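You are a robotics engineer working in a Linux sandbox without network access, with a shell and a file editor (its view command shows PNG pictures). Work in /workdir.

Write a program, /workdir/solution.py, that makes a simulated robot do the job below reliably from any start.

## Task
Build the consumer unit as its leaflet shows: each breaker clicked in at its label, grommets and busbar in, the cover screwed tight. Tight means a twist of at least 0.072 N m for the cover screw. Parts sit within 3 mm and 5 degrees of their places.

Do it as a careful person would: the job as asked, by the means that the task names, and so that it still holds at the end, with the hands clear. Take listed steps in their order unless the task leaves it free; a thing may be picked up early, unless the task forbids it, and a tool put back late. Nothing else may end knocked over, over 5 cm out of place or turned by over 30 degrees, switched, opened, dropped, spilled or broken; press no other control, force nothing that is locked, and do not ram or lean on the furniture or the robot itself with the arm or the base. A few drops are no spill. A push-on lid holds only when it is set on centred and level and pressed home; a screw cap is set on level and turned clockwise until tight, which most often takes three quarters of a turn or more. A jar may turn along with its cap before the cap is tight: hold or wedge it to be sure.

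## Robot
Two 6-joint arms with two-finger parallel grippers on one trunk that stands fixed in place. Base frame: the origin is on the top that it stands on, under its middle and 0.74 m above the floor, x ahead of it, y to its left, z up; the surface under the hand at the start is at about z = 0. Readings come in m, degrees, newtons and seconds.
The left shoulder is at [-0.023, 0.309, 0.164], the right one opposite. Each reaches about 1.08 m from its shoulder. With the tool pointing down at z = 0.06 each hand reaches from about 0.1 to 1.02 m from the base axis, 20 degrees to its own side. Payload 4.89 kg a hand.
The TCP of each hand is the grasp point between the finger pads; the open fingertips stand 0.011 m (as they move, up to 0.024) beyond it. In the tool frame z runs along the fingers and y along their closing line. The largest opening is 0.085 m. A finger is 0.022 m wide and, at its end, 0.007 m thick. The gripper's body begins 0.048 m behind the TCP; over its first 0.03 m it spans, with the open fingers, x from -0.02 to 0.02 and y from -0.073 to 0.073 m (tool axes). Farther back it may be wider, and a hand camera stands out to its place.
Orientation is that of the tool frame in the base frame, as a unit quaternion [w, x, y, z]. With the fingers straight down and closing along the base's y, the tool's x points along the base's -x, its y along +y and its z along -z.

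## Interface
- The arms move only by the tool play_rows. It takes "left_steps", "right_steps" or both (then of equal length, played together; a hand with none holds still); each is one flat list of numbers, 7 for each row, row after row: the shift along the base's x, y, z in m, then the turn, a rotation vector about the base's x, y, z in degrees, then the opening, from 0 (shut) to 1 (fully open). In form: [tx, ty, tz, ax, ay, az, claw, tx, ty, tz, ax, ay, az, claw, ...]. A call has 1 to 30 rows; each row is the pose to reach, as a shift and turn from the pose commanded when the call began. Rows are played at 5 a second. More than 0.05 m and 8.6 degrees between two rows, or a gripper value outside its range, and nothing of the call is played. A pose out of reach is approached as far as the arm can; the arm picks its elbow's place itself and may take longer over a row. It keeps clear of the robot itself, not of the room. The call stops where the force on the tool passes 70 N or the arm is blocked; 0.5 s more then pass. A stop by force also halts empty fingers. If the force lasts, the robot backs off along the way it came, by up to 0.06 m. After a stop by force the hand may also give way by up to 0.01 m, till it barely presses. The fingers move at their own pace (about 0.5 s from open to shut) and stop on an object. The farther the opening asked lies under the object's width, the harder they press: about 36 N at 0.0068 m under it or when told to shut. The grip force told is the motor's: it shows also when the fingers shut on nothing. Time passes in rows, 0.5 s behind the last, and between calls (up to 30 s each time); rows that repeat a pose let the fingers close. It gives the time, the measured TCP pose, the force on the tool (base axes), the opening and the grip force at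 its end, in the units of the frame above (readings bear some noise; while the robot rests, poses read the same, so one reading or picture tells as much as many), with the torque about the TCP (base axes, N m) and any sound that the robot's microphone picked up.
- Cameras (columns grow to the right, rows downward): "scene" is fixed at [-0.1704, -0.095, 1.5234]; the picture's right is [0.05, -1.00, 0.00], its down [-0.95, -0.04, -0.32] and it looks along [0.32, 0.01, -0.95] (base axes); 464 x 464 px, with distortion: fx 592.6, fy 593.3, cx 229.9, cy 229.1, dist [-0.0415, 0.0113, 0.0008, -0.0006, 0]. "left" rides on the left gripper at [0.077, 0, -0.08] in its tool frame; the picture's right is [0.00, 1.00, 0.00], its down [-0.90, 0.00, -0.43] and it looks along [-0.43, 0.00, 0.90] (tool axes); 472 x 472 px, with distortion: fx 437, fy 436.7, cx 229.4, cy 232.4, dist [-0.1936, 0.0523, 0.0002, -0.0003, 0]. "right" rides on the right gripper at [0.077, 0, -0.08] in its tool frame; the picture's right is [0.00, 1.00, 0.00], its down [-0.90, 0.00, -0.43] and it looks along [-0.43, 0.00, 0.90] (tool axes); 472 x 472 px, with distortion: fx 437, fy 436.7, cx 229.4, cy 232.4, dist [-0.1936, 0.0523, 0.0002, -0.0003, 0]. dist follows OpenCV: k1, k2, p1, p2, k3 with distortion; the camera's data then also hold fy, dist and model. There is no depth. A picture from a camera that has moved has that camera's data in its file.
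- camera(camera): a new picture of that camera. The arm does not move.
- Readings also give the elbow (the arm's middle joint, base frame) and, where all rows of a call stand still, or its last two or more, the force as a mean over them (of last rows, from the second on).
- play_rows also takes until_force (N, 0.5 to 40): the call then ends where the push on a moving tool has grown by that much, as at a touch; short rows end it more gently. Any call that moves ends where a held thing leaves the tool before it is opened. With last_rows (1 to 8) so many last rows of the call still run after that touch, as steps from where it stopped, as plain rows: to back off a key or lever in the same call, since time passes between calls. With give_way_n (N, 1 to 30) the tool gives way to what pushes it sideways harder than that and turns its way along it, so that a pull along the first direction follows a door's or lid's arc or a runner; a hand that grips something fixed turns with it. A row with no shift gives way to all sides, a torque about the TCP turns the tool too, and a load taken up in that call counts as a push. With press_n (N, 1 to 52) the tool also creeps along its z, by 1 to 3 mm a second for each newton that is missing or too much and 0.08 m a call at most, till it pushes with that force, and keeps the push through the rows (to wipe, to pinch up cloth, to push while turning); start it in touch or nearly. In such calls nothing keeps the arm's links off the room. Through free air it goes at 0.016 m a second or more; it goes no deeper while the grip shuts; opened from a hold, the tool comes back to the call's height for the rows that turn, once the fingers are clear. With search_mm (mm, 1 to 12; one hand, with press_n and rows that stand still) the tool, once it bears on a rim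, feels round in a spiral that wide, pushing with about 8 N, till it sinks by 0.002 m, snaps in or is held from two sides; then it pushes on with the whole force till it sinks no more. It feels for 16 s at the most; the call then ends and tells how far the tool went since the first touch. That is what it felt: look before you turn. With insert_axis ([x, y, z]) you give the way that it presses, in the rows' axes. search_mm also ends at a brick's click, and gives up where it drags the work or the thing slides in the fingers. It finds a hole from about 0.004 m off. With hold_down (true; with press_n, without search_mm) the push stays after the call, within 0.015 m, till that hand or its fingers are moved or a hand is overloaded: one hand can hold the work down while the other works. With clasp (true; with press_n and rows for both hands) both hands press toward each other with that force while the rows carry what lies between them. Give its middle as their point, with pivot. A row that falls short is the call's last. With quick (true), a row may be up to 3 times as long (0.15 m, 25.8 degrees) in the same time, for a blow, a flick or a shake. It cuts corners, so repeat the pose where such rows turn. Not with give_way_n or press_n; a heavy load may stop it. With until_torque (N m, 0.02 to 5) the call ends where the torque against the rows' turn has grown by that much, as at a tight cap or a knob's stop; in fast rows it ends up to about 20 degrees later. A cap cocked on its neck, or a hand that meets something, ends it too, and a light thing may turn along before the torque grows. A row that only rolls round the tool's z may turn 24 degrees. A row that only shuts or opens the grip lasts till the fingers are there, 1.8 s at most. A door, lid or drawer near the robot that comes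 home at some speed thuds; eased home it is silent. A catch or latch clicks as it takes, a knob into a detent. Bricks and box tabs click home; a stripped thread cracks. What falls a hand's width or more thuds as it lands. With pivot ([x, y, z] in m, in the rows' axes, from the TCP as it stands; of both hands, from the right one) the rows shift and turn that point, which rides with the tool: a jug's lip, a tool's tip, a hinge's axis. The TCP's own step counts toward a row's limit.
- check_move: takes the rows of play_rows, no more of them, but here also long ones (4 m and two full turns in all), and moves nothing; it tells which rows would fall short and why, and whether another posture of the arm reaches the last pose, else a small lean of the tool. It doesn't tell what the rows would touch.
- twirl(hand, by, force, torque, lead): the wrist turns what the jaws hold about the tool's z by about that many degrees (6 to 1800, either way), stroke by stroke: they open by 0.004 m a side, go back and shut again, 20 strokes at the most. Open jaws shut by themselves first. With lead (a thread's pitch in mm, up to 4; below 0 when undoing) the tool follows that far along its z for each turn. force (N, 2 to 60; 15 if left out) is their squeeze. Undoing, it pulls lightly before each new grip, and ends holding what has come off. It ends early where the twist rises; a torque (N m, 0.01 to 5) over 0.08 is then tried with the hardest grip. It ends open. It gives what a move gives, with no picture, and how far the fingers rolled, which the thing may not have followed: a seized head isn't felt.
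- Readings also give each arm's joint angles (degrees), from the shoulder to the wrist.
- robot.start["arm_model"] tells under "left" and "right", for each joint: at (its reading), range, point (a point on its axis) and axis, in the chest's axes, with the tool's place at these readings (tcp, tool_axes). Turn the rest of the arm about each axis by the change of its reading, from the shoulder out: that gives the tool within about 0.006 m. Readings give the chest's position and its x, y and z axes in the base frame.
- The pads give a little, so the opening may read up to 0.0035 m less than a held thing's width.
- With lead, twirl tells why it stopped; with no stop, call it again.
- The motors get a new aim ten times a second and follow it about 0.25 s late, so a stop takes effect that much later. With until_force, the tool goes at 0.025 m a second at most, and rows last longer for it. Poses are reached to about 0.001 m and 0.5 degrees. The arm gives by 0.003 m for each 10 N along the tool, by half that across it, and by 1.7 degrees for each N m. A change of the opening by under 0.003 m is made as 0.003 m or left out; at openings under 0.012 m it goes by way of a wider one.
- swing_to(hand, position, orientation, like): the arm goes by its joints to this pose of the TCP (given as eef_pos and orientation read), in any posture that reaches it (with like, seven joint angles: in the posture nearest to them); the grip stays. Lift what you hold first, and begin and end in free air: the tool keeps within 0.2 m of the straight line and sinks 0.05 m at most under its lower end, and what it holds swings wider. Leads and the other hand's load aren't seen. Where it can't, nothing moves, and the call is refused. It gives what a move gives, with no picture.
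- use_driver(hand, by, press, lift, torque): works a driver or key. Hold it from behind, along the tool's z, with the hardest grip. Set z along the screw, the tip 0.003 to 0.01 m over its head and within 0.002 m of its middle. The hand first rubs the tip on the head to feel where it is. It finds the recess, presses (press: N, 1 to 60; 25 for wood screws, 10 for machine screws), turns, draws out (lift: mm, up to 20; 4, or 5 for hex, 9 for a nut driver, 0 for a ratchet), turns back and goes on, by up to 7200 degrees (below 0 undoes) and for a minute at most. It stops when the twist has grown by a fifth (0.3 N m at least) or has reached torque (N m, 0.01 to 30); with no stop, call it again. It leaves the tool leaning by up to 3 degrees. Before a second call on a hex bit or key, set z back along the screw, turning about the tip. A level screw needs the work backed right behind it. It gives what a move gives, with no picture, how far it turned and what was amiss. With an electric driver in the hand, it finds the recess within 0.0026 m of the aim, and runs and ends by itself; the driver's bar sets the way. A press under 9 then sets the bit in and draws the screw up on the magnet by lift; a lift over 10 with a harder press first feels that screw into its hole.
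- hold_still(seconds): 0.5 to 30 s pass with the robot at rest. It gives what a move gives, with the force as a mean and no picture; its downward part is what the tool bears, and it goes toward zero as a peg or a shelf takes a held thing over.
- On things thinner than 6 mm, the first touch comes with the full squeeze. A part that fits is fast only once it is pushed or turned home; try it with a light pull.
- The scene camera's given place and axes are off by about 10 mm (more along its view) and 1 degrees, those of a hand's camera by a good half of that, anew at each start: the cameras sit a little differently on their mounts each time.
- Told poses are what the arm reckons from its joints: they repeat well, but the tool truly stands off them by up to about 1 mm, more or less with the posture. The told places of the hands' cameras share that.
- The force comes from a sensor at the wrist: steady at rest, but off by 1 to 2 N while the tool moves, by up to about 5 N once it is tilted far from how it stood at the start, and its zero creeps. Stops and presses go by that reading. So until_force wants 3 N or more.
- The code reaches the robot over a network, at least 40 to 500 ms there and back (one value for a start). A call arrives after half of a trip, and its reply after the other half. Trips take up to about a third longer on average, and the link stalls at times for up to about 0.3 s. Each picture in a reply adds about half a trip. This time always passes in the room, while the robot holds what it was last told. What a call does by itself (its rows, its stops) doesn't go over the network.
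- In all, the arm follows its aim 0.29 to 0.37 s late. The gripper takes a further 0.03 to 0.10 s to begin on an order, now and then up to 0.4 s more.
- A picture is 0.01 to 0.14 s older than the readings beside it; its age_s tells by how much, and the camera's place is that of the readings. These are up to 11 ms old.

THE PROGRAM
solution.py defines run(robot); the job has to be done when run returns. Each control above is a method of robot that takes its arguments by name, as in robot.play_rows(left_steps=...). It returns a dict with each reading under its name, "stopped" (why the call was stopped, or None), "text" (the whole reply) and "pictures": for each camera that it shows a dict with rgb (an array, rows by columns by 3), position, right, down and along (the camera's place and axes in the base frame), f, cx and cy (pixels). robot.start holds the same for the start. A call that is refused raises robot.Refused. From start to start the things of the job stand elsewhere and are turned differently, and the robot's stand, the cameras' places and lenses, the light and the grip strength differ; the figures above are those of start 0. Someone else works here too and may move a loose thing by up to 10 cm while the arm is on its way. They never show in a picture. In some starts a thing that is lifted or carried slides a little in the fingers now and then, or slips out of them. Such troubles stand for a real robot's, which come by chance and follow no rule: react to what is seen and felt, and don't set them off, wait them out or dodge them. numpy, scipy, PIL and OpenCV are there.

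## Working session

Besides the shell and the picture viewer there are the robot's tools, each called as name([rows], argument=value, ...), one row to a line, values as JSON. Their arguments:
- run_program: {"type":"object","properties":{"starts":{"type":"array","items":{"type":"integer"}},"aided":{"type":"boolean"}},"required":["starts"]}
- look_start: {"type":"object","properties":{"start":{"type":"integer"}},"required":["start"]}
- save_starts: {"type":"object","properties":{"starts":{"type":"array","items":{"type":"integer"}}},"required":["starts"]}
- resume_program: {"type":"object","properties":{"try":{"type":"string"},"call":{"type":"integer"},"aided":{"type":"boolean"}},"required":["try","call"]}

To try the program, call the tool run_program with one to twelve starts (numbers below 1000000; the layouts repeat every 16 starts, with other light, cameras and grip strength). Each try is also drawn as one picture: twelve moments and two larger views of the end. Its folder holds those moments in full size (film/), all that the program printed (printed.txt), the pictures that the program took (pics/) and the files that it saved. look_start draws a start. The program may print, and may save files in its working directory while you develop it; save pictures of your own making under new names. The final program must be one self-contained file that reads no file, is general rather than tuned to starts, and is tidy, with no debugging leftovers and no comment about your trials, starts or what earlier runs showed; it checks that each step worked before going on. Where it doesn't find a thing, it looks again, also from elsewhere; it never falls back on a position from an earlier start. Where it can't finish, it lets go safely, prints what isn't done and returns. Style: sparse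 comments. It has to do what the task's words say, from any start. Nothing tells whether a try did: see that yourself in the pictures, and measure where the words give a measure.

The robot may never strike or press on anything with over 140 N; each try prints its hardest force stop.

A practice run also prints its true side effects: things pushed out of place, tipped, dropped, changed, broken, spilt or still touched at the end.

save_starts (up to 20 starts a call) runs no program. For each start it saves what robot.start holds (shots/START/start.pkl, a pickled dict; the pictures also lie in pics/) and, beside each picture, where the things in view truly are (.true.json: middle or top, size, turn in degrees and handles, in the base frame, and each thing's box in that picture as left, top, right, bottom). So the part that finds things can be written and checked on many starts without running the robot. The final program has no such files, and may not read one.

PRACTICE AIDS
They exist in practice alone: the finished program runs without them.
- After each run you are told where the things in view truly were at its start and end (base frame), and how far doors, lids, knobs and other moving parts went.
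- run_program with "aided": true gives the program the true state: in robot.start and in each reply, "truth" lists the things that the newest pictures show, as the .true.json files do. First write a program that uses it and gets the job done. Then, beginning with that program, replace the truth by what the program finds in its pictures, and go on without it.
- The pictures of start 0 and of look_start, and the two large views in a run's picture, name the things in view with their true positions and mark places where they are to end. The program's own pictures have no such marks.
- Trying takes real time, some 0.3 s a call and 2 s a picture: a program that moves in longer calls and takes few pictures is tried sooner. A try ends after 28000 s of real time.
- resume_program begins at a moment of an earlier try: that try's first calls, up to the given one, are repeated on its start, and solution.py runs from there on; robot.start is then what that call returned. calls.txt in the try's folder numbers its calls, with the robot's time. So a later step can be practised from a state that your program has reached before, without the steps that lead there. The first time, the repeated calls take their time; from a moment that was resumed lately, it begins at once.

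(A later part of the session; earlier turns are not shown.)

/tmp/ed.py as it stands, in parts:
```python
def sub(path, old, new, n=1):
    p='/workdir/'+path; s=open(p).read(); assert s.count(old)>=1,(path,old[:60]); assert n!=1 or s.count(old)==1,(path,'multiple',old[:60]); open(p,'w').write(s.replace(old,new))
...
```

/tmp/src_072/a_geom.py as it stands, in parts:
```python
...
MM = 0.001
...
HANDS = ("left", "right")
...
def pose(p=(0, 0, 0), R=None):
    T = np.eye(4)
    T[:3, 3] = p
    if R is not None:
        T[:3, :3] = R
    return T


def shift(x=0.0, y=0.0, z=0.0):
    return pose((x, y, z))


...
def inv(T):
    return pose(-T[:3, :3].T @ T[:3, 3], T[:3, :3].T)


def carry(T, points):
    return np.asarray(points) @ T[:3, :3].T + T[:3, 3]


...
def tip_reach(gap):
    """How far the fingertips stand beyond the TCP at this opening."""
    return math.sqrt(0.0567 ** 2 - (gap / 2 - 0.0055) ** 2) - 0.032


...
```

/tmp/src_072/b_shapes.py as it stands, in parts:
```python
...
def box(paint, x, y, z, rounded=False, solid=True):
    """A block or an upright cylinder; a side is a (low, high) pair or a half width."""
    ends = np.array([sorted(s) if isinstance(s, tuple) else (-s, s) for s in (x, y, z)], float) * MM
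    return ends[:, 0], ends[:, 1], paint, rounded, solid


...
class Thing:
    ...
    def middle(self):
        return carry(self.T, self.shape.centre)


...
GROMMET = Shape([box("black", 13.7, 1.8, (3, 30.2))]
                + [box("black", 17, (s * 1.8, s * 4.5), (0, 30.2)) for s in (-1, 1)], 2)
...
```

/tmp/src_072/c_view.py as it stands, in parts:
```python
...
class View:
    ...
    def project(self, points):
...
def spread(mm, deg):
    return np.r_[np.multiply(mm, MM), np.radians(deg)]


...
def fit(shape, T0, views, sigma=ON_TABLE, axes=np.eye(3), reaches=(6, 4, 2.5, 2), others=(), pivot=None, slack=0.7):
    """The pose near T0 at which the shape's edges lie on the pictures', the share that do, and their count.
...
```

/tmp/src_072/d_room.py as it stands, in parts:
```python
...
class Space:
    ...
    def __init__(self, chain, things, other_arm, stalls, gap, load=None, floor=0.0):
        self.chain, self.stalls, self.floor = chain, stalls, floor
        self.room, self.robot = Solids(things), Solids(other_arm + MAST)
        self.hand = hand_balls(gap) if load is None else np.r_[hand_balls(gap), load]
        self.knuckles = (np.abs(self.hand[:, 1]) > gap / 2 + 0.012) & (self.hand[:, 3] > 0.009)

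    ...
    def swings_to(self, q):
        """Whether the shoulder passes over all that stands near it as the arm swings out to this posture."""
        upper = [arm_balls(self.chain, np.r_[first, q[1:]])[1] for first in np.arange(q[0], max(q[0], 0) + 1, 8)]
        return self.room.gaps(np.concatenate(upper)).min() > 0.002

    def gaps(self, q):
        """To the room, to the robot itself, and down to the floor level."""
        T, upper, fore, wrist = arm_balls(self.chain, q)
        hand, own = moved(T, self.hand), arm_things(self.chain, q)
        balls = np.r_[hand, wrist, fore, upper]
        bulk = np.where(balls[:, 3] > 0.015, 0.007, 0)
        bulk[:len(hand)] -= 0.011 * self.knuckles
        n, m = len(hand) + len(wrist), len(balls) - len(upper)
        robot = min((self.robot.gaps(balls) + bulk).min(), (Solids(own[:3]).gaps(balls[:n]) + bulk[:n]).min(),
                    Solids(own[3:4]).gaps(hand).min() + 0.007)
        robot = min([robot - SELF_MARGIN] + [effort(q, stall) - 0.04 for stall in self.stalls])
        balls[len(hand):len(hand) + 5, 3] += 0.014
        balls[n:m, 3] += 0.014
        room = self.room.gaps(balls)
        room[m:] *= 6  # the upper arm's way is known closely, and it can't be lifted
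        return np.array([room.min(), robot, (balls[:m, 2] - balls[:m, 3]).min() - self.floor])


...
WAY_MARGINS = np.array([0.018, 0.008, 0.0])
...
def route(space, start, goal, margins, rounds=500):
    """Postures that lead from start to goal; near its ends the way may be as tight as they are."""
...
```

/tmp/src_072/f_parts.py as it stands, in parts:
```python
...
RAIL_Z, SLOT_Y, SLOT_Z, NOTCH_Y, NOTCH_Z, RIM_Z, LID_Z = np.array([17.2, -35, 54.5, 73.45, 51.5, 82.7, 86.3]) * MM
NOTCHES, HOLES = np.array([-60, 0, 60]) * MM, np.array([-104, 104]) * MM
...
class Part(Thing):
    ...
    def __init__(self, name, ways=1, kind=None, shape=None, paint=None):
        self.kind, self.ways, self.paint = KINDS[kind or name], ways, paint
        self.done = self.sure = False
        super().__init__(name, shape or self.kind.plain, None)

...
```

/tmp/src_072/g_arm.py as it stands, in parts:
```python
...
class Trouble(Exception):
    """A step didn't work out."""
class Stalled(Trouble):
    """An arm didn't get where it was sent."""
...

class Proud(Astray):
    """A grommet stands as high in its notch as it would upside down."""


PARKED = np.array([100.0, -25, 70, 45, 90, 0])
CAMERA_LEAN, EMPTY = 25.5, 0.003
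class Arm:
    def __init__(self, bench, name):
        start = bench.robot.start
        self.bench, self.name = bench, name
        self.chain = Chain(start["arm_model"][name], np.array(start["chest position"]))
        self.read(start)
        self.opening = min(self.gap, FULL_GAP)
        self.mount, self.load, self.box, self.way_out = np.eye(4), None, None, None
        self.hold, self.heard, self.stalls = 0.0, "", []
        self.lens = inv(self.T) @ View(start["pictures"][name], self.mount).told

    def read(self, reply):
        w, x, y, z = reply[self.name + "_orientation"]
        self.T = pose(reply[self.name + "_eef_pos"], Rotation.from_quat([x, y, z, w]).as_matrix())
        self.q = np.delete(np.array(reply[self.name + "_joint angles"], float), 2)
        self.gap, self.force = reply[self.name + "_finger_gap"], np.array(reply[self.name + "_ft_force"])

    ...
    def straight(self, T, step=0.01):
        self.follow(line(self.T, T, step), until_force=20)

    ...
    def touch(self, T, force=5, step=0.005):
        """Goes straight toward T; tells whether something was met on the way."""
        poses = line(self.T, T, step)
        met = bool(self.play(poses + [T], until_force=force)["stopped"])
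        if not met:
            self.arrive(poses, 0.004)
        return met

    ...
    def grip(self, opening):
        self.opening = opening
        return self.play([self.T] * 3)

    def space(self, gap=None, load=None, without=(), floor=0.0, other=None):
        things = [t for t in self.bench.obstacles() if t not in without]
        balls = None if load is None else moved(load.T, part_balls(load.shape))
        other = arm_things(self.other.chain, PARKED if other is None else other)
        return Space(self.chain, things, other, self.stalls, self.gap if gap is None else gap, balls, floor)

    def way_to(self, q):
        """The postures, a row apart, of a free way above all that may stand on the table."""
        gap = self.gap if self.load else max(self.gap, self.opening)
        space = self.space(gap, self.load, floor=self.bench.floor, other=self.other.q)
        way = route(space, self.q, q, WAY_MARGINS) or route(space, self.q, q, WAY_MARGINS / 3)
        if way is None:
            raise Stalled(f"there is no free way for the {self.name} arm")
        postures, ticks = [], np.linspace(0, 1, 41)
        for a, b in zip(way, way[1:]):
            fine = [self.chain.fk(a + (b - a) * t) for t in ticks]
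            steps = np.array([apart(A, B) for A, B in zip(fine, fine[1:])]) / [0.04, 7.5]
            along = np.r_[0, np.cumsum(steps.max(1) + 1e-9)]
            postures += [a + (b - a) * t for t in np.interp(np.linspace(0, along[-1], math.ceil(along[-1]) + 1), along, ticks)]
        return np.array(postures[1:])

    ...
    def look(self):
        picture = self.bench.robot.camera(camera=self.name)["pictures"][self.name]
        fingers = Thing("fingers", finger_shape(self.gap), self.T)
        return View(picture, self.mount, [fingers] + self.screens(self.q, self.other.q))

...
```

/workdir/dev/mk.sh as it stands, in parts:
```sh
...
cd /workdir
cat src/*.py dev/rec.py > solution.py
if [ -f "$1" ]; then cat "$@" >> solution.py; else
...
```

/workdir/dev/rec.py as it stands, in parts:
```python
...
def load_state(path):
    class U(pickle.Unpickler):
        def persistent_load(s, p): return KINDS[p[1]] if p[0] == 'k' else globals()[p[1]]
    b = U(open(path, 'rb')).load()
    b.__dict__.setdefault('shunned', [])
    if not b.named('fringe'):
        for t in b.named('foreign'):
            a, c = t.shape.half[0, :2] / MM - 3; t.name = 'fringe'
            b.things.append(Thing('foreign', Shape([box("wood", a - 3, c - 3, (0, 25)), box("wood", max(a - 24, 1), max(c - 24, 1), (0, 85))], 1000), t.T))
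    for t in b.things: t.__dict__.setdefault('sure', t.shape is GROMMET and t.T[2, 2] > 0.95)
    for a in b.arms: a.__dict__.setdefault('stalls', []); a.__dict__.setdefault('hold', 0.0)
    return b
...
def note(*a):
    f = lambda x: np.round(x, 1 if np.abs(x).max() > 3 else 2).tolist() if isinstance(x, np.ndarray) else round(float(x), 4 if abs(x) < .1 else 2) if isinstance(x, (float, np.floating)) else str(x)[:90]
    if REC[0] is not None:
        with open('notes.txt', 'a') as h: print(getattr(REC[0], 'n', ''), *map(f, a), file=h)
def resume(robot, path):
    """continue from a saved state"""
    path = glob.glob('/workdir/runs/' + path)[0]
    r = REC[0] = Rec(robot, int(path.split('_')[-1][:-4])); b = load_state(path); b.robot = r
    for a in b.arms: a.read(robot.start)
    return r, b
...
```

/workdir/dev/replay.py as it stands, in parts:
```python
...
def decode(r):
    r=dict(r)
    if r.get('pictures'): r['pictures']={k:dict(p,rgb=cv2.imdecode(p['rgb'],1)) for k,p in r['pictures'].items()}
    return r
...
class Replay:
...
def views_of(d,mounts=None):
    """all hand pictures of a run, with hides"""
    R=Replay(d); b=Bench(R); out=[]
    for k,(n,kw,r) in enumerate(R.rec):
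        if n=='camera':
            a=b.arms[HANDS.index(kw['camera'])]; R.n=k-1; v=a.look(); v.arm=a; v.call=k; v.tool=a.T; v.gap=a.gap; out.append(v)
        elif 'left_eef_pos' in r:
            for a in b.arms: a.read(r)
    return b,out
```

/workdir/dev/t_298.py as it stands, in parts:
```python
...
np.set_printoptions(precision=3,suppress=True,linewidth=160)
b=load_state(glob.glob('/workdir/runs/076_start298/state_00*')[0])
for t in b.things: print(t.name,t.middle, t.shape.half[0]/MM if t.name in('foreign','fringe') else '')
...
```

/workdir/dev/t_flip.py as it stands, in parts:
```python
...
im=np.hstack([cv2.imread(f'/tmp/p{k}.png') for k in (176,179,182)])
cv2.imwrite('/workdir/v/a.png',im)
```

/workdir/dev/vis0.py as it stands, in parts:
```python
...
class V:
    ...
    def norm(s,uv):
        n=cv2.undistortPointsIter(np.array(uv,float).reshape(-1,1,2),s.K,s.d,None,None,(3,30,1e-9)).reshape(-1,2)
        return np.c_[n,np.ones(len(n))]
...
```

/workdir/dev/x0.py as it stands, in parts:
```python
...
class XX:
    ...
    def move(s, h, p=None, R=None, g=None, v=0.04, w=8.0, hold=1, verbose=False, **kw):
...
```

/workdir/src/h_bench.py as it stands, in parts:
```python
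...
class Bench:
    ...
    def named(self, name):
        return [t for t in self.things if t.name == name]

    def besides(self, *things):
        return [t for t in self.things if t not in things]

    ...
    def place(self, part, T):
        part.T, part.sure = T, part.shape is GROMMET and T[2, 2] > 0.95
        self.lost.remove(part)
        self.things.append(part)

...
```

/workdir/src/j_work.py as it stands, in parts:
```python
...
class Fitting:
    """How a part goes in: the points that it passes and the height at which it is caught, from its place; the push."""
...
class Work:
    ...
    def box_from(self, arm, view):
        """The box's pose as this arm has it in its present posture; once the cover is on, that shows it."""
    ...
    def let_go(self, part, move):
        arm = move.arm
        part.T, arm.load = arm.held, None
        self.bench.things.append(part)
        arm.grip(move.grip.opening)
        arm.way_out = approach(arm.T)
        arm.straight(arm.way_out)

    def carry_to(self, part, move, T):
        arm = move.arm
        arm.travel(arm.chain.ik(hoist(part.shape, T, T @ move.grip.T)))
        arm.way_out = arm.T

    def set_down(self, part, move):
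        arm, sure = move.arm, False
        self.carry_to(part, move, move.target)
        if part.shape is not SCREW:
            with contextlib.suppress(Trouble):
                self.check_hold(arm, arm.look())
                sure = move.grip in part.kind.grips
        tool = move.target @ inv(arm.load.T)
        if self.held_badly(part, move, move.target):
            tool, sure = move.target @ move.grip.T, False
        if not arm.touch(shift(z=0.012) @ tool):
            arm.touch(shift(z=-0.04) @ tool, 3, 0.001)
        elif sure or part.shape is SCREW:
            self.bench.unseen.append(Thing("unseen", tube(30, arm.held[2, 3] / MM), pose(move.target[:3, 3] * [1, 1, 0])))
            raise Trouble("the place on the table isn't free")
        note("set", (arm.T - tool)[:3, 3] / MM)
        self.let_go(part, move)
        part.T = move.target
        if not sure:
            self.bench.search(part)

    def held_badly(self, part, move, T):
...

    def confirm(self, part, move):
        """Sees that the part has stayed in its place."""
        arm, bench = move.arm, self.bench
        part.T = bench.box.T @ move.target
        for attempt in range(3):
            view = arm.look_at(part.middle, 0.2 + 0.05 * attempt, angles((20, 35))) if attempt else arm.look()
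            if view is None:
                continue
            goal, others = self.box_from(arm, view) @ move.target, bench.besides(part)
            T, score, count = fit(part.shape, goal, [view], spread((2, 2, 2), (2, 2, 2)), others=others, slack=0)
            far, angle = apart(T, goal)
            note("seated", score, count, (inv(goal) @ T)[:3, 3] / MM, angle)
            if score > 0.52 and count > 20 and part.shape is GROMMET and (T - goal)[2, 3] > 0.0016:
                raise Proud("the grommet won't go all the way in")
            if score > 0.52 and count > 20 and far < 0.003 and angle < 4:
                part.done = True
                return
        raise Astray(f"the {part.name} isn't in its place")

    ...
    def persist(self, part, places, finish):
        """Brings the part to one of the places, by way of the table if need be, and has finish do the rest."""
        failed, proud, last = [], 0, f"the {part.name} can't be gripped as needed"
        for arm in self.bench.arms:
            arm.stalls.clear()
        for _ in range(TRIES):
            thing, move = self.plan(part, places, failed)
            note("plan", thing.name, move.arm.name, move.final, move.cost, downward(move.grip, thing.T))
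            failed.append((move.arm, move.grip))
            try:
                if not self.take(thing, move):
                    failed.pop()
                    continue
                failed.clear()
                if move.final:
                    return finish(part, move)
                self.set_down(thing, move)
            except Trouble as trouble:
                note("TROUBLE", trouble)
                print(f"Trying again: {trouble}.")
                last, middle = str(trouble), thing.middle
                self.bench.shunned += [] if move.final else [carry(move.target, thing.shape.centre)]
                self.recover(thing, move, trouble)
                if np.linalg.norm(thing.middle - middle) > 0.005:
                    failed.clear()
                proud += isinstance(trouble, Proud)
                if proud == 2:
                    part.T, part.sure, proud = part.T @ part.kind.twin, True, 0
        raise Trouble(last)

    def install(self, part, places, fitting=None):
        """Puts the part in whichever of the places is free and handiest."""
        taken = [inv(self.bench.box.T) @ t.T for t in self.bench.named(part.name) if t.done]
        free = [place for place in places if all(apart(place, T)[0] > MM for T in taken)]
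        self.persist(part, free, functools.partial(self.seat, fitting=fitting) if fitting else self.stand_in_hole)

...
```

```bash
cd /workdir; cat > /tmp/e.py <<'E'
exec(open('/tmp/ed.py').read())
sub('src/d_room.py','''        self.chain, self.stalls, self.floor = chain, stalls, floor
''','''        self.chain, self.stalls, self.floor, self.slim = chain, stalls, floor, 0.0
''')
sub('src/d_room.py','''        room[m:] *= 6  #''','''        room[m:] = 6 * (room[m:] + self.slim)  #''')
sub('src/g_arm.py','''        if way is None:
            raise Stalled(f"there is no free way''','''        while way is None and space.slim < 0.008 and not space.swings_to(self.q):
            space.slim += 0.003  # the shoulder has come in over a part, so it will pass back over it
            way = route(space, self.q, q, WAY_MARGINS / 3)
        if way is None:
            raise Stalled(f"there is no free way''')
E
python3 /tmp/e.py; cd dev; export OMP_NUM_THREADS=1 OPENBLAS_NUM_THREADS=1; cat > t_303.py <<'E'
from replay import *
np.set_printoptions(precision=2,suppress=True,linewidth=160)
b=load_state(glob.glob('/workdir/runs/076_start298/state_00*')[0]); t0=time.time(); print(len(b.arms[1].way_to(PARKED)),time.time()-t0)
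ims=[]
for run,calls,arm in (('076_start303',(212,245,262),None),):
    b=load_state(glob.glob(f'/workdir/runs/{run}/state_03*')[0]); R=Replay(run); b.robot=R; w=Work(b)
    for k,(n,kw,r) in enumerate(R.rec[:max(calls)+1]):
        if n=='camera' and k in calls:
            a=b.arms[HANDS.index(kw['camera'])]; R.n=k-1; v=a.look(); a.load=None
            g=min(b.named('grommet'),key=lambda t:np.linalg.norm(t.middle[:2]-a.T[:2,3]))
            print(k,[t for t in R.truth if 'grommet' in t['name'] and abs(t['centre'][1]-g.middle[1])<0.02])
            keep=b.things; b.things=[t for t in keep if t.name!='grommet' or t is g]
            goal=w.box_from(a,v)@inv(b.box.T)@g.T; others=b.besides(g); b.things=keep
            for name,T0 in (('seated',goal),('up3',shift(z=0.003)@goal),('flip',shift(z=0.003)@goal@g.kind.twin)):
              for sg,re in ((spread((2,2,2),(2,2,2)),(6,4,2.5,2)),(spread((.6,.6,.4),(1,1,1)),(3,2,2))):
                T,sc,n=fit(GROMMET,T0,[v],sg,reaches=re,others=others,slack=0); print('  ',name,round(sc,2),round(n),(carry(T,GROMMET.centre)-carry(goal,GROMMET.centre))/MM)
            im=np.ascontiguousarray(decode(r)['pictures'][a.name]['rgb'][...,::-1]); c=v.project(g.middle[None])[0].astype(int)
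            ims.append(cv2.resize((255*(im[c[1]-80:c[1]+80,c[0]-80:c[0]+80]/255)**0.6).astype(np.uint8),(480,480),interpolation=cv2.INTER_CUBIC))
        elif 'left_eef_pos' in r:
            for a in b.arms: a.read(r)
cv2.imwrite('/workdir/v/a.png',np.hstack(ims))
E
python3 t_303.py
```

```text
16 11.009335994720459
212 [{'name': 'cable grommet', 'centre': [0.429, -0.075, 0.07], 'size': [0.034, 0.009, 0.031], 'yaw': -90.0, 'tilt': 180, 'foot_top_z': [0.055, 0.086]}]
   seated 0.66 119 [ 0.56 -0.71  0.66]
   seated 0.64 107 [ 0.43 -0.66  0.1 ]
   up3 0.67 126 [ 0.51 -0.02  2.8 ]
   up3 0.64 101 [0.43 0.01 2.97]
   flip 0.69 140 [ 0.57 -0.41  3.27]
   flip 0.66 112 [ 0.49 -0.13  3.03]
245 [{'name': 'cable grommet', 'centre': [0.429, 0.045, 0.067], 'size': [0.034, 0.009, 0.031], 'yaw': -90.0, 'tilt': 0, 'foot_top_z': [0.052, 0.083]}]
   seated 0.76 82 [ 0.1   0.54 -0.03]
   seated 0.72 127 [0.09 0.43 0.04]
   up3 0.75 87 [0.06 0.12 1.2 ]
   up3 0.68 121 [ 0.03 -0.28  2.84]
   flip 0.65 101 [0.06 0.16 1.11]
   flip 0.63 140 [ 0.04 -0.1   2.93]
262 [{'name': 'cable grommet', 'centre': [0.429, -0.015, 0.067], 'size': [0.034, 0.009, 0.031], 'yaw': 90.0, 'tilt': 0, 'foot_top_z': [0.052, 0.083]}]
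   seated 0.72 82 [ 0.25 -0.39 -0.77]
   seated 0.72 93 [ 0.24 -0.14 -0.07]
   up3 0.69 84 [0.3  0.05 0.75]
   up3 0.68 96 [0.27 0.4  2.8 ]
   flip 0.64 105 [ 0.26 -0.09  0.22]
   flip 0.59 109 [0.27 0.36 2.83]
```

View /workdir/v/a.png

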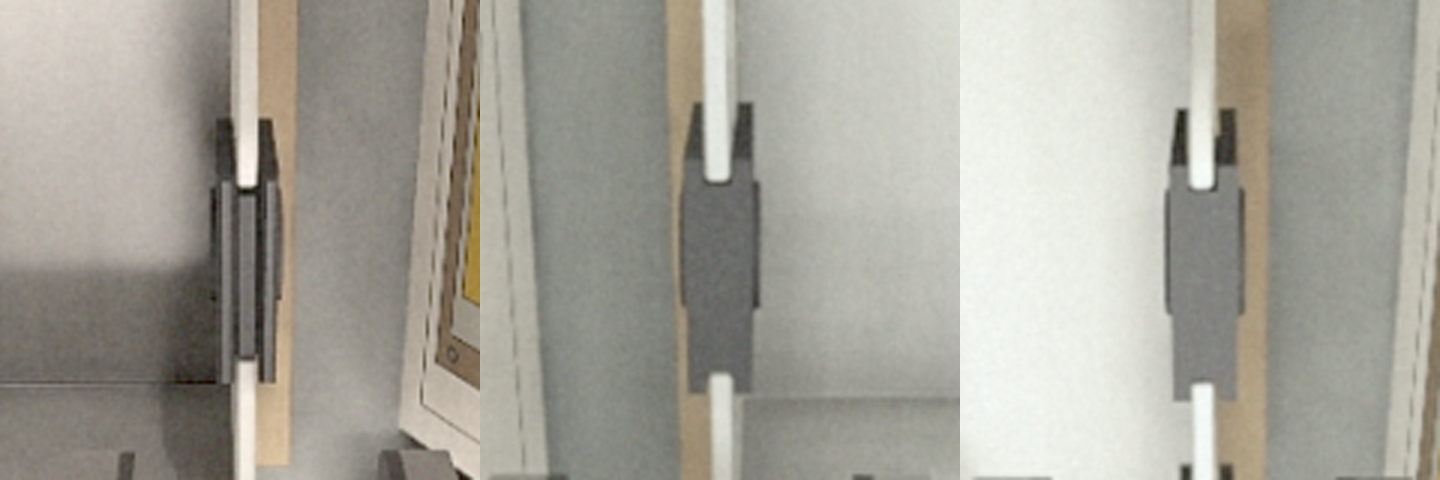

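```bash
cd /workdir; cat > /tmp/e.py <<'E'
exec(open('/tmp/ed.py').read())
sub('src/g_arm.py','''class Proud(Astray):
    """A grommet stands as high in its notch as it would upside down."""


''','')
sub('src/f_parts.py','''        self.done = self.sure = False
''','''        self.done, self.sure, self.finds = False, False, 0
''')
sub('src/h_bench.py','''        part.T, part.sure = T, part.shape is GROMMET and T[2, 2] > 0.95
''','''        part.T, part.sure, part.finds = T, part.shape is GROMMET and T[2, 2] > 0.95, part.finds + 1
''')
sub('src/j_work.py','''            self.let_go(part, move)
            part.T, part.done = self.bench.box.T @ move.target, True
            return
        self.carry_to(part, move, arm.box @ shift(fitting''','''            self.let_go(part, move)
            self.check_way_up(part, move)
            part.T, part.done = self.bench.box.T @ move.target, True
            return
        self.carry_to(part, move, arm.box @ shift(fitting''')
sub('src/j_work.py','''                self.let_go(part, move)
                return self.confirm(part, move)
''','''                self.let_go(part, move)
                self.check_way_up(part, move)
                return self.confirm(part, move)
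''')
sub('src/j_work.py','''    def confirm(self, part, move):
''','''    def check_way_up(self, part, move):
        """A grommet that has fallen may have gone in upside down; then shut fingers feel it stand above the box's rim."""
        if part.shape is not GROMMET or part.finds < 2:
            return
        arm, x, heights = move.arm, move.target[0, 3], []
        arm.grip(0)
        for along in (x, x - math.copysign(0.034, x)):
            on_rim = pose(carry(arm.box, (along, NOTCH_Y, RIM_Z + tip_reach(0))), arm.way_out[:3, :3])
            arm.straight(shift(z=0.01) @ on_rim)
            arm.touch(shift(z=-0.005) @ on_rim, 4, 0.001)
            heights.append((arm.T - on_rim)[2, 3])
            arm.straight(shift(z=0.01) @ on_rim)
        arm.straight(arm.way_out)
        arm.grip(move.grip.opening)
        note("felt", np.array(heights) / MM)
        if 0.0016 < heights[0] - heights[1] < 0.005:
            part.T, part.sure = shift(z=0.003) @ self.bench.box.T @ move.target @ part.kind.twin, True
            raise Trouble("the grommet is upside down")

    def confirm(self, part, move):
''')
sub('src/j_work.py','''            if score > 0.52 and count > 20 and part.shape is GROMMET and (T - goal)[2, 3] > 0.0016:
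                raise Proud("the grommet won't go all the way in")
''','')
sub('src/j_work.py','''        failed, proud, last = [], 0, f"the''','''        failed, last = [], f"the''')
sub('src/j_work.py','''                proud += isinstance(trouble, Proud)
                if proud == 2:
                    part.T, part.sure, proud = part.T @ part.kind.twin, True, 0
''','')
sub('dev/rec.py',"    for a in b.arms: a.__dict__","    for t in b.things: t.__dict__.setdefault('finds', 1)\n    for a in b.arms: a.__dict__")
E
python3 /tmp/e.py; grep -n "Proud\|proud" src/*.py; ls runs/076_start303/state_0[0-3]*; cat > dev/x303.py <<'E'
def run(robot):
    r, b = resume(robot, '076_start303/state_01*')
    g = next(t for t in b.named('grommet') if t.done); g.done = False
    for t in b.named('grommet'): t.finds = 2
    w = Work(b); fit_ = Fitting([(0, 0, 35)], 26, 24); places = [shift(x, NOTCH_Y, NOTCH_Z) for x in NOTCHES]
    try:
        for _ in range(2):
            w.install(g, places, fit_); note('== in')
            g = next(t for t in b.named('grommet') if not t.done)
        note('== DONE')
    except Trouble as e: note('== FAILED', e); print('FAILED', e)
    note([(np.round(t['centre'], 4).tolist(), t['tilt']) for t in r.truth if 'grommet' in t['name']][:2])
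E
dev/mk.sh dev/x303.py
```

```text
runs/076_start303/state_00_50.pkl
runs/076_start303/state_01_212.pkl
runs/076_start303/state_02_245.pkl
runs/076_start303/state_03_262.pkl
```

resume_program(try="076_start303", call=212, aided=true)

```text
start 303: the program ran to its end; ended at 936 s after 99 calls; force stops 0; side effects: none; picture: runs/077_start303/film.png
truly, at the start (base frame, m): comb busbar middle [0.187, -0.122, 0.014], turned -179.0 degrees; cable grommet middle [0.111, 0.058, 0.015], turned -94.0 degrees; consumer unit cover middle [0.355, 0.27, 0.013], turned -90.0 degrees; main switch middle [0.359, -0.322, 0.041], turned -94.0 degrees; earth leakage breaker middle [0.031, -0.141, 0.018], turned -66.0 degrees; oven breaker middle [0.143, -0.272, 0.041], turned -69.0 degrees; hob breaker middle [0.495, -0.175, 0.041], turned -89.0 degrees; socket breaker middle [0.255, -0.414, 0.041], turned -81.0 degrees; fan breaker middle [0.269, -0.196, 0.041], turned -106.0 degrees; lighting breaker middle [0.381, -0.22, 0.041], turned -94.0 degrees; blanking piece middle [0.213, -0.36, 0.036], turned -81.0 degrees; cover screw middle [0.165, 0.241, 0.003], turned -104.0 degrees; electric cross screwdriver middle [0.517, -0.307, 0.159], turned -112.0 degrees; way bar (green end pushed in: it drives in; red: o middle [0.513, -0.305, 0.108], slid to 0.005 (shut -0.005, open 0.005); tool block middle [0.518, -0.307, 0.035], turned -112.0 degrees; box leaflet middle [0.831, -0.19, 0.133], turned 90.0 degrees
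truly, at the end (base frame, m): comb busbar middle [0.187, -0.122, 0.014], turned -179.0 degrees; cable grommet middle [0.429, -0.075, 0.067], turned -90.0 degrees; cable grommet middle [0.131, 0.148, 0.015], turned 77.0 degrees; cable grommet middle [0.429, 0.045, 0.067], turned -90.0 degrees; consumer unit cover middle [0.355, 0.27, 0.013], turned -90.0 degrees; main switch middle [0.359, -0.322, 0.041], turned -94.0 degrees; earth leakage breaker middle [0.031, -0.141, 0.018], turned -66.0 degrees; oven breaker middle [0.143, -0.272, 0.041], turned -69.0 degrees; hob breaker middle [0.495, -0.175, 0.041], turned -89.0 degrees; socket breaker middle [0.255, -0.414, 0.041], turned -81.0 degrees; fan breaker middle [0.269, -0.196, 0.041], turned -106.0 degrees; lighting breaker middle [0.381, -0.22, 0.041], turned -94.0 degrees; blanking piece middle [0.213, -0.36, 0.036], turned -81.0 degrees; cover screw middle [0.069, 0.197, 0.003], turned -79.0 degrees; cover screw middle [0.165, 0.241, 0.003], turned -104.0 degrees; consumer unit leaflet middle [0.564, 0.064, 0.133], turned -91.0 degrees
truly, parts that move: way bar (green end pushed in: it drives in; red: o slides from -5 (shut) to 5 (open) mm: 5 at the start, 5 to 5 on the way, 5 at the end
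```

```bash
cd /workdir; grep -v "best\|gone?\|firm\|down\|gap" runs/077_start303/notes.txt | cut -c1-130
```

```text
212 plan grommet right True 0.31 1.0
214 locate grommet 0.68 [0.8, -1.6, 30.2] 179.82 
214 plan grommet left False -0.17 0.71
219 locate grommet 0.65 [-0.42, -0.53, -0.01] 0.52 
222 locate grommet 0.46 [-1.06, 1.9, -0.0] 0.49 
227 in hand 0.51 [0.47, -0.31, -0.02] [0.09, 0.31, 0.29]
229 set [0.39, -0.42, -0.89]
231 plan grommet left False -0.18 0.71
233 locate grommet 0.69 [-1.8, -4.0, 0.0] 0.14 
236 locate grommet 0.71 [-0.36, -0.24, 0.06] 0.51 
240 in hand 0.59 [-0.12, -0.06, 0.16] [-0.02, -0.73, 0.01]
242 set [-0.12, -0.01, -0.15]
244 plan grommet right True 0.26 1.0
248 locate grommet 0.78 [-0.14, -0.05, -0.03] 0.13 
251 locate grommet 0.82 [-0.07, -0.17, 0.08] 0.16 
255 in hand 0.54 [-0.15, -0.19, 0.02] [-0.01, -0.49, 0.03]
255 box 0.69 252.8 [0.12, -0.11, -0.13]
257 touch [-0.5, 0.22, 1.19] [0.7, 0.3, 0.6]
259 press [0.0, 0.32, -0.21] [1.1, 1.9, 4.6] 
270 felt [-0.65, 0.01]
271 box 0.68 302.8 [-0.05, 0.1, -0.05]
271 seated 0.78 124.4 [-0.06, 0.25, 0.55] 0.92
271 == in
271 plan grommet right False -0.61 0.91
273 locate grommet 0.72 [-0.09, 0.94, -0.05] 0.2 
276 locate grommet 0.77 [-0.25, 0.11, -0.15] 0.26 
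281 in hand 0.71 [0.12, 0.14, 0.04] [-0.12, 0.03, -0.27]
283 set [0.68, -0.5, 0.17]
285 plan grommet left True 0.47 1.0
288 locate grommet 0.73 [0.16, -1.5, -0.07] 0.19 
291 locate grommet 0.64 [0.07, 0.11, -0.03] 0.19 
295 in hand 0.72 [0.44, 0.31, 0.12] [-0.15, -0.58, 0.28]
295 box 0.67 210.6 [-0.42, -0.26, -0.33]
297 touch [-0.32, 0.55, 0.76] [0.8, -0.1, 0.4]
299 press [-0.02, 0.25, -0.84] [2.7, -2.2, 4.2] 
310 felt [-0.64, -0.15]
311 box 0.63 294.2 [-0.24, -0.3, -0.16]
311 seated 0.73 92.8 [-0.52, 0.31, -0.63] 0.55
311 == in
311 == DONE
311 [([0.131, 0.148, 0.015], 0), ([0.429, 0.045, 0.067], 0)]
```

```bash
cd /workdir; sed -i 's/if 0.0016 < heights\[0\]/if 0.001 < heights[0]/' src/j_work.py; cat > dev/x303.py <<'E'
def run(robot):
    r, b = resume(robot, '076_start303/state_01*')
    g = next(t for t in b.named('grommet') if t.done); g.done = False; g.sure = True; g.finds = 2
    w = Work(b); places = [shift(x, NOTCH_Y, NOTCH_Z) for x in NOTCHES]
    try:
        w.install(g, places, Fitting([(0, 0, 35)], 26, 24)); note('== DONE')
    except Trouble as e: note('== FAILED', e); print('FAILED', e)
    note([(np.round(t['centre'], 4).tolist(), t['tilt']) for t in r.truth if 'grommet' in t['name']])
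E
dev/mk.sh dev/x303.py
```

```text
(no output)
```

resume_program(try="076_start303", call=212, aided=true)

```text
start 303: the program ran to its end; ended at 866 s after 76 calls; force stops 0; side effects: none; picture: runs/078_start303/film.png
truly, at the start (base frame, m): comb busbar middle [0.187, -0.122, 0.014], turned -179.0 degrees; cable grommet middle [0.111, 0.058, 0.015], turned -94.0 degrees; consumer unit cover middle [0.355, 0.27, 0.013], turned -90.0 degrees; main switch middle [0.359, -0.322, 0.041], turned -94.0 degrees; earth leakage breaker middle [0.031, -0.141, 0.018], turned -66.0 degrees; oven breaker middle [0.143, -0.272, 0.041], turned -69.0 degrees; hob breaker middle [0.495, -0.175, 0.041], turned -89.0 degrees; socket breaker middle [0.255, -0.414, 0.041], turned -81.0 degrees; fan breaker middle [0.269, -0.196, 0.041], turned -106.0 degrees; lighting breaker middle [0.381, -0.22, 0.041], turned -94.0 degrees; blanking piece middle [0.213, -0.36, 0.036], turned -81.0 degrees; cover screw middle [0.165, 0.241, 0.003], turned -104.0 degrees; electric cross screwdriver middle [0.517, -0.307, 0.159], turned -112.0 degrees; way bar (green end pushed in: it drives in; red: o middle [0.513, -0.305, 0.108], slid to 0.005 (shut -0.005, open 0.005); tool block middle [0.518, -0.307, 0.035], turned -112.0 degrees; box leaflet middle [0.831, -0.19, 0.133], turned 90.0 degrees
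truly, at the end (base frame, m): comb busbar middle [0.187, -0.122, 0.014], turned -179.0 degrees; cable grommet middle [0.429, -0.075, 0.067], turned -90.0 degrees; cable grommet middle [0.131, 0.148, 0.015], turned 77.0 degrees; cable grommet middle [0.111, 0.058, 0.015], turned -94.0 degrees; consumer unit cover middle [0.355, 0.27, 0.013], turned -90.0 degrees; main switch middle [0.359, -0.322, 0.041], turned -94.0 degrees; earth leakage breaker middle [0.031, -0.141, 0.018], turned -66.0 degrees; oven breaker middle [0.143, -0.272, 0.041], turned -69.0 degrees; hob breaker middle [0.495, -0.175, 0.041], turned -89.0 degrees; socket breaker middle [0.255, -0.414, 0.041], turned -81.0 degrees; fan breaker middle [0.269, -0.196, 0.041], turned -106.0 degrees; lighting breaker middle [0.381, -0.22, 0.041], turned -94.0 degrees; blanking piece middle [0.213, -0.36, 0.036], turned -81.0 degrees; cover screw middle [0.069, 0.197, 0.003], turned -79.0 degrees; cover screw middle [0.165, 0.241, 0.003], turned -104.0 degrees; consumer unit leaflet middle [0.564, 0.064, 0.133], turned -91.0 degrees
truly, parts that move: way bar (green end pushed in: it drives in; red: o slides from -5 (shut) to 5 (open) mm: 5 at the start, 5 to 5 on the way, 5 at the end
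Trying again: the grommet is upside down.
```

```bash
cd /workdir; grep -v "best\|gone?\|firm\|down \|gap" runs/078_start303/notes.txt | cut -c1-130
```

```text
212 plan grommet right True 0.31 1.0
214 locate grommet 0.66 [0.46, -0.36, -0.0] 1.04 
217 locate grommet 0.67 [-0.22, -0.57, 0.04] 0.31 
220 press [0.22, -1.4, -1.39] [-1.6, 2.0, 2.5] 
231 felt [2.65, -0.19]
231 TROUBLE the grommet is upside down
232 plan grommet left False -0.17 0.71
237 locate grommet 0.63 [0.56, -1.98, -0.01] 1.64 
240 locate grommet 0.63 [-0.37, 1.25, -0.11] 2.18 
244 in hand 0.56 [-0.4, -0.27, -0.0] [0.08, -0.06, 0.32]
246 set [0.2, -0.09, -0.43]
248 plan grommet left False -0.18 0.71
250 locate grommet 0.67 [-0.33, -1.57, -0.01] 0.17 
253 locate grommet 0.69 [-0.47, -0.43, 0.05] 0.42 
257 in hand 0.57 [0.36, -0.57, 0.2] [0.03, -0.61, -0.06]
259 set [-0.44, -0.27, -0.42]
261 plan grommet right True 0.26 1.0
265 locate grommet 0.78 [-0.85, -0.22, -0.02] 0.19 
268 locate grommet 0.81 [-0.15, 0.24, 0.12] 0.19 
272 in hand 0.55 [-0.49, -0.11, -0.0] [0.06, -0.84, -0.02]
272 box 0.68 254.4 [0.06, -0.03, -0.07]
274 touch [0.13, -0.31, 1.34] [0.4, 0.4, 0.6]
276 press [0.43, 0.39, -0.76] [-0.4, 0.0, 2.5] 
287 felt [-0.35, -0.09]
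288 box 0.67 294.8 [0.22, 0.17, 0.11]
288 seated 0.77 105.8 [-0.28, 0.31, 0.22] 0.77
288 == DONE
288 [([0.429, -0.075, 0.067], 0), ([0.131, 0.148, 0.015], 0), ([0.111, 0.058, 0.015], 0)]
```

```bash
cd /workdir; python3 dev/final.py; cp solution.py /tmp/final_079.py; rm -rf /tmp/src_079; cp -r src /tmp/src_079; grep -c "truth\|pickle\|open(" solution.py
```

```text
2493 lines; longest 143
unused var match_screw row
unused var match_screw row
unused def run
0
```

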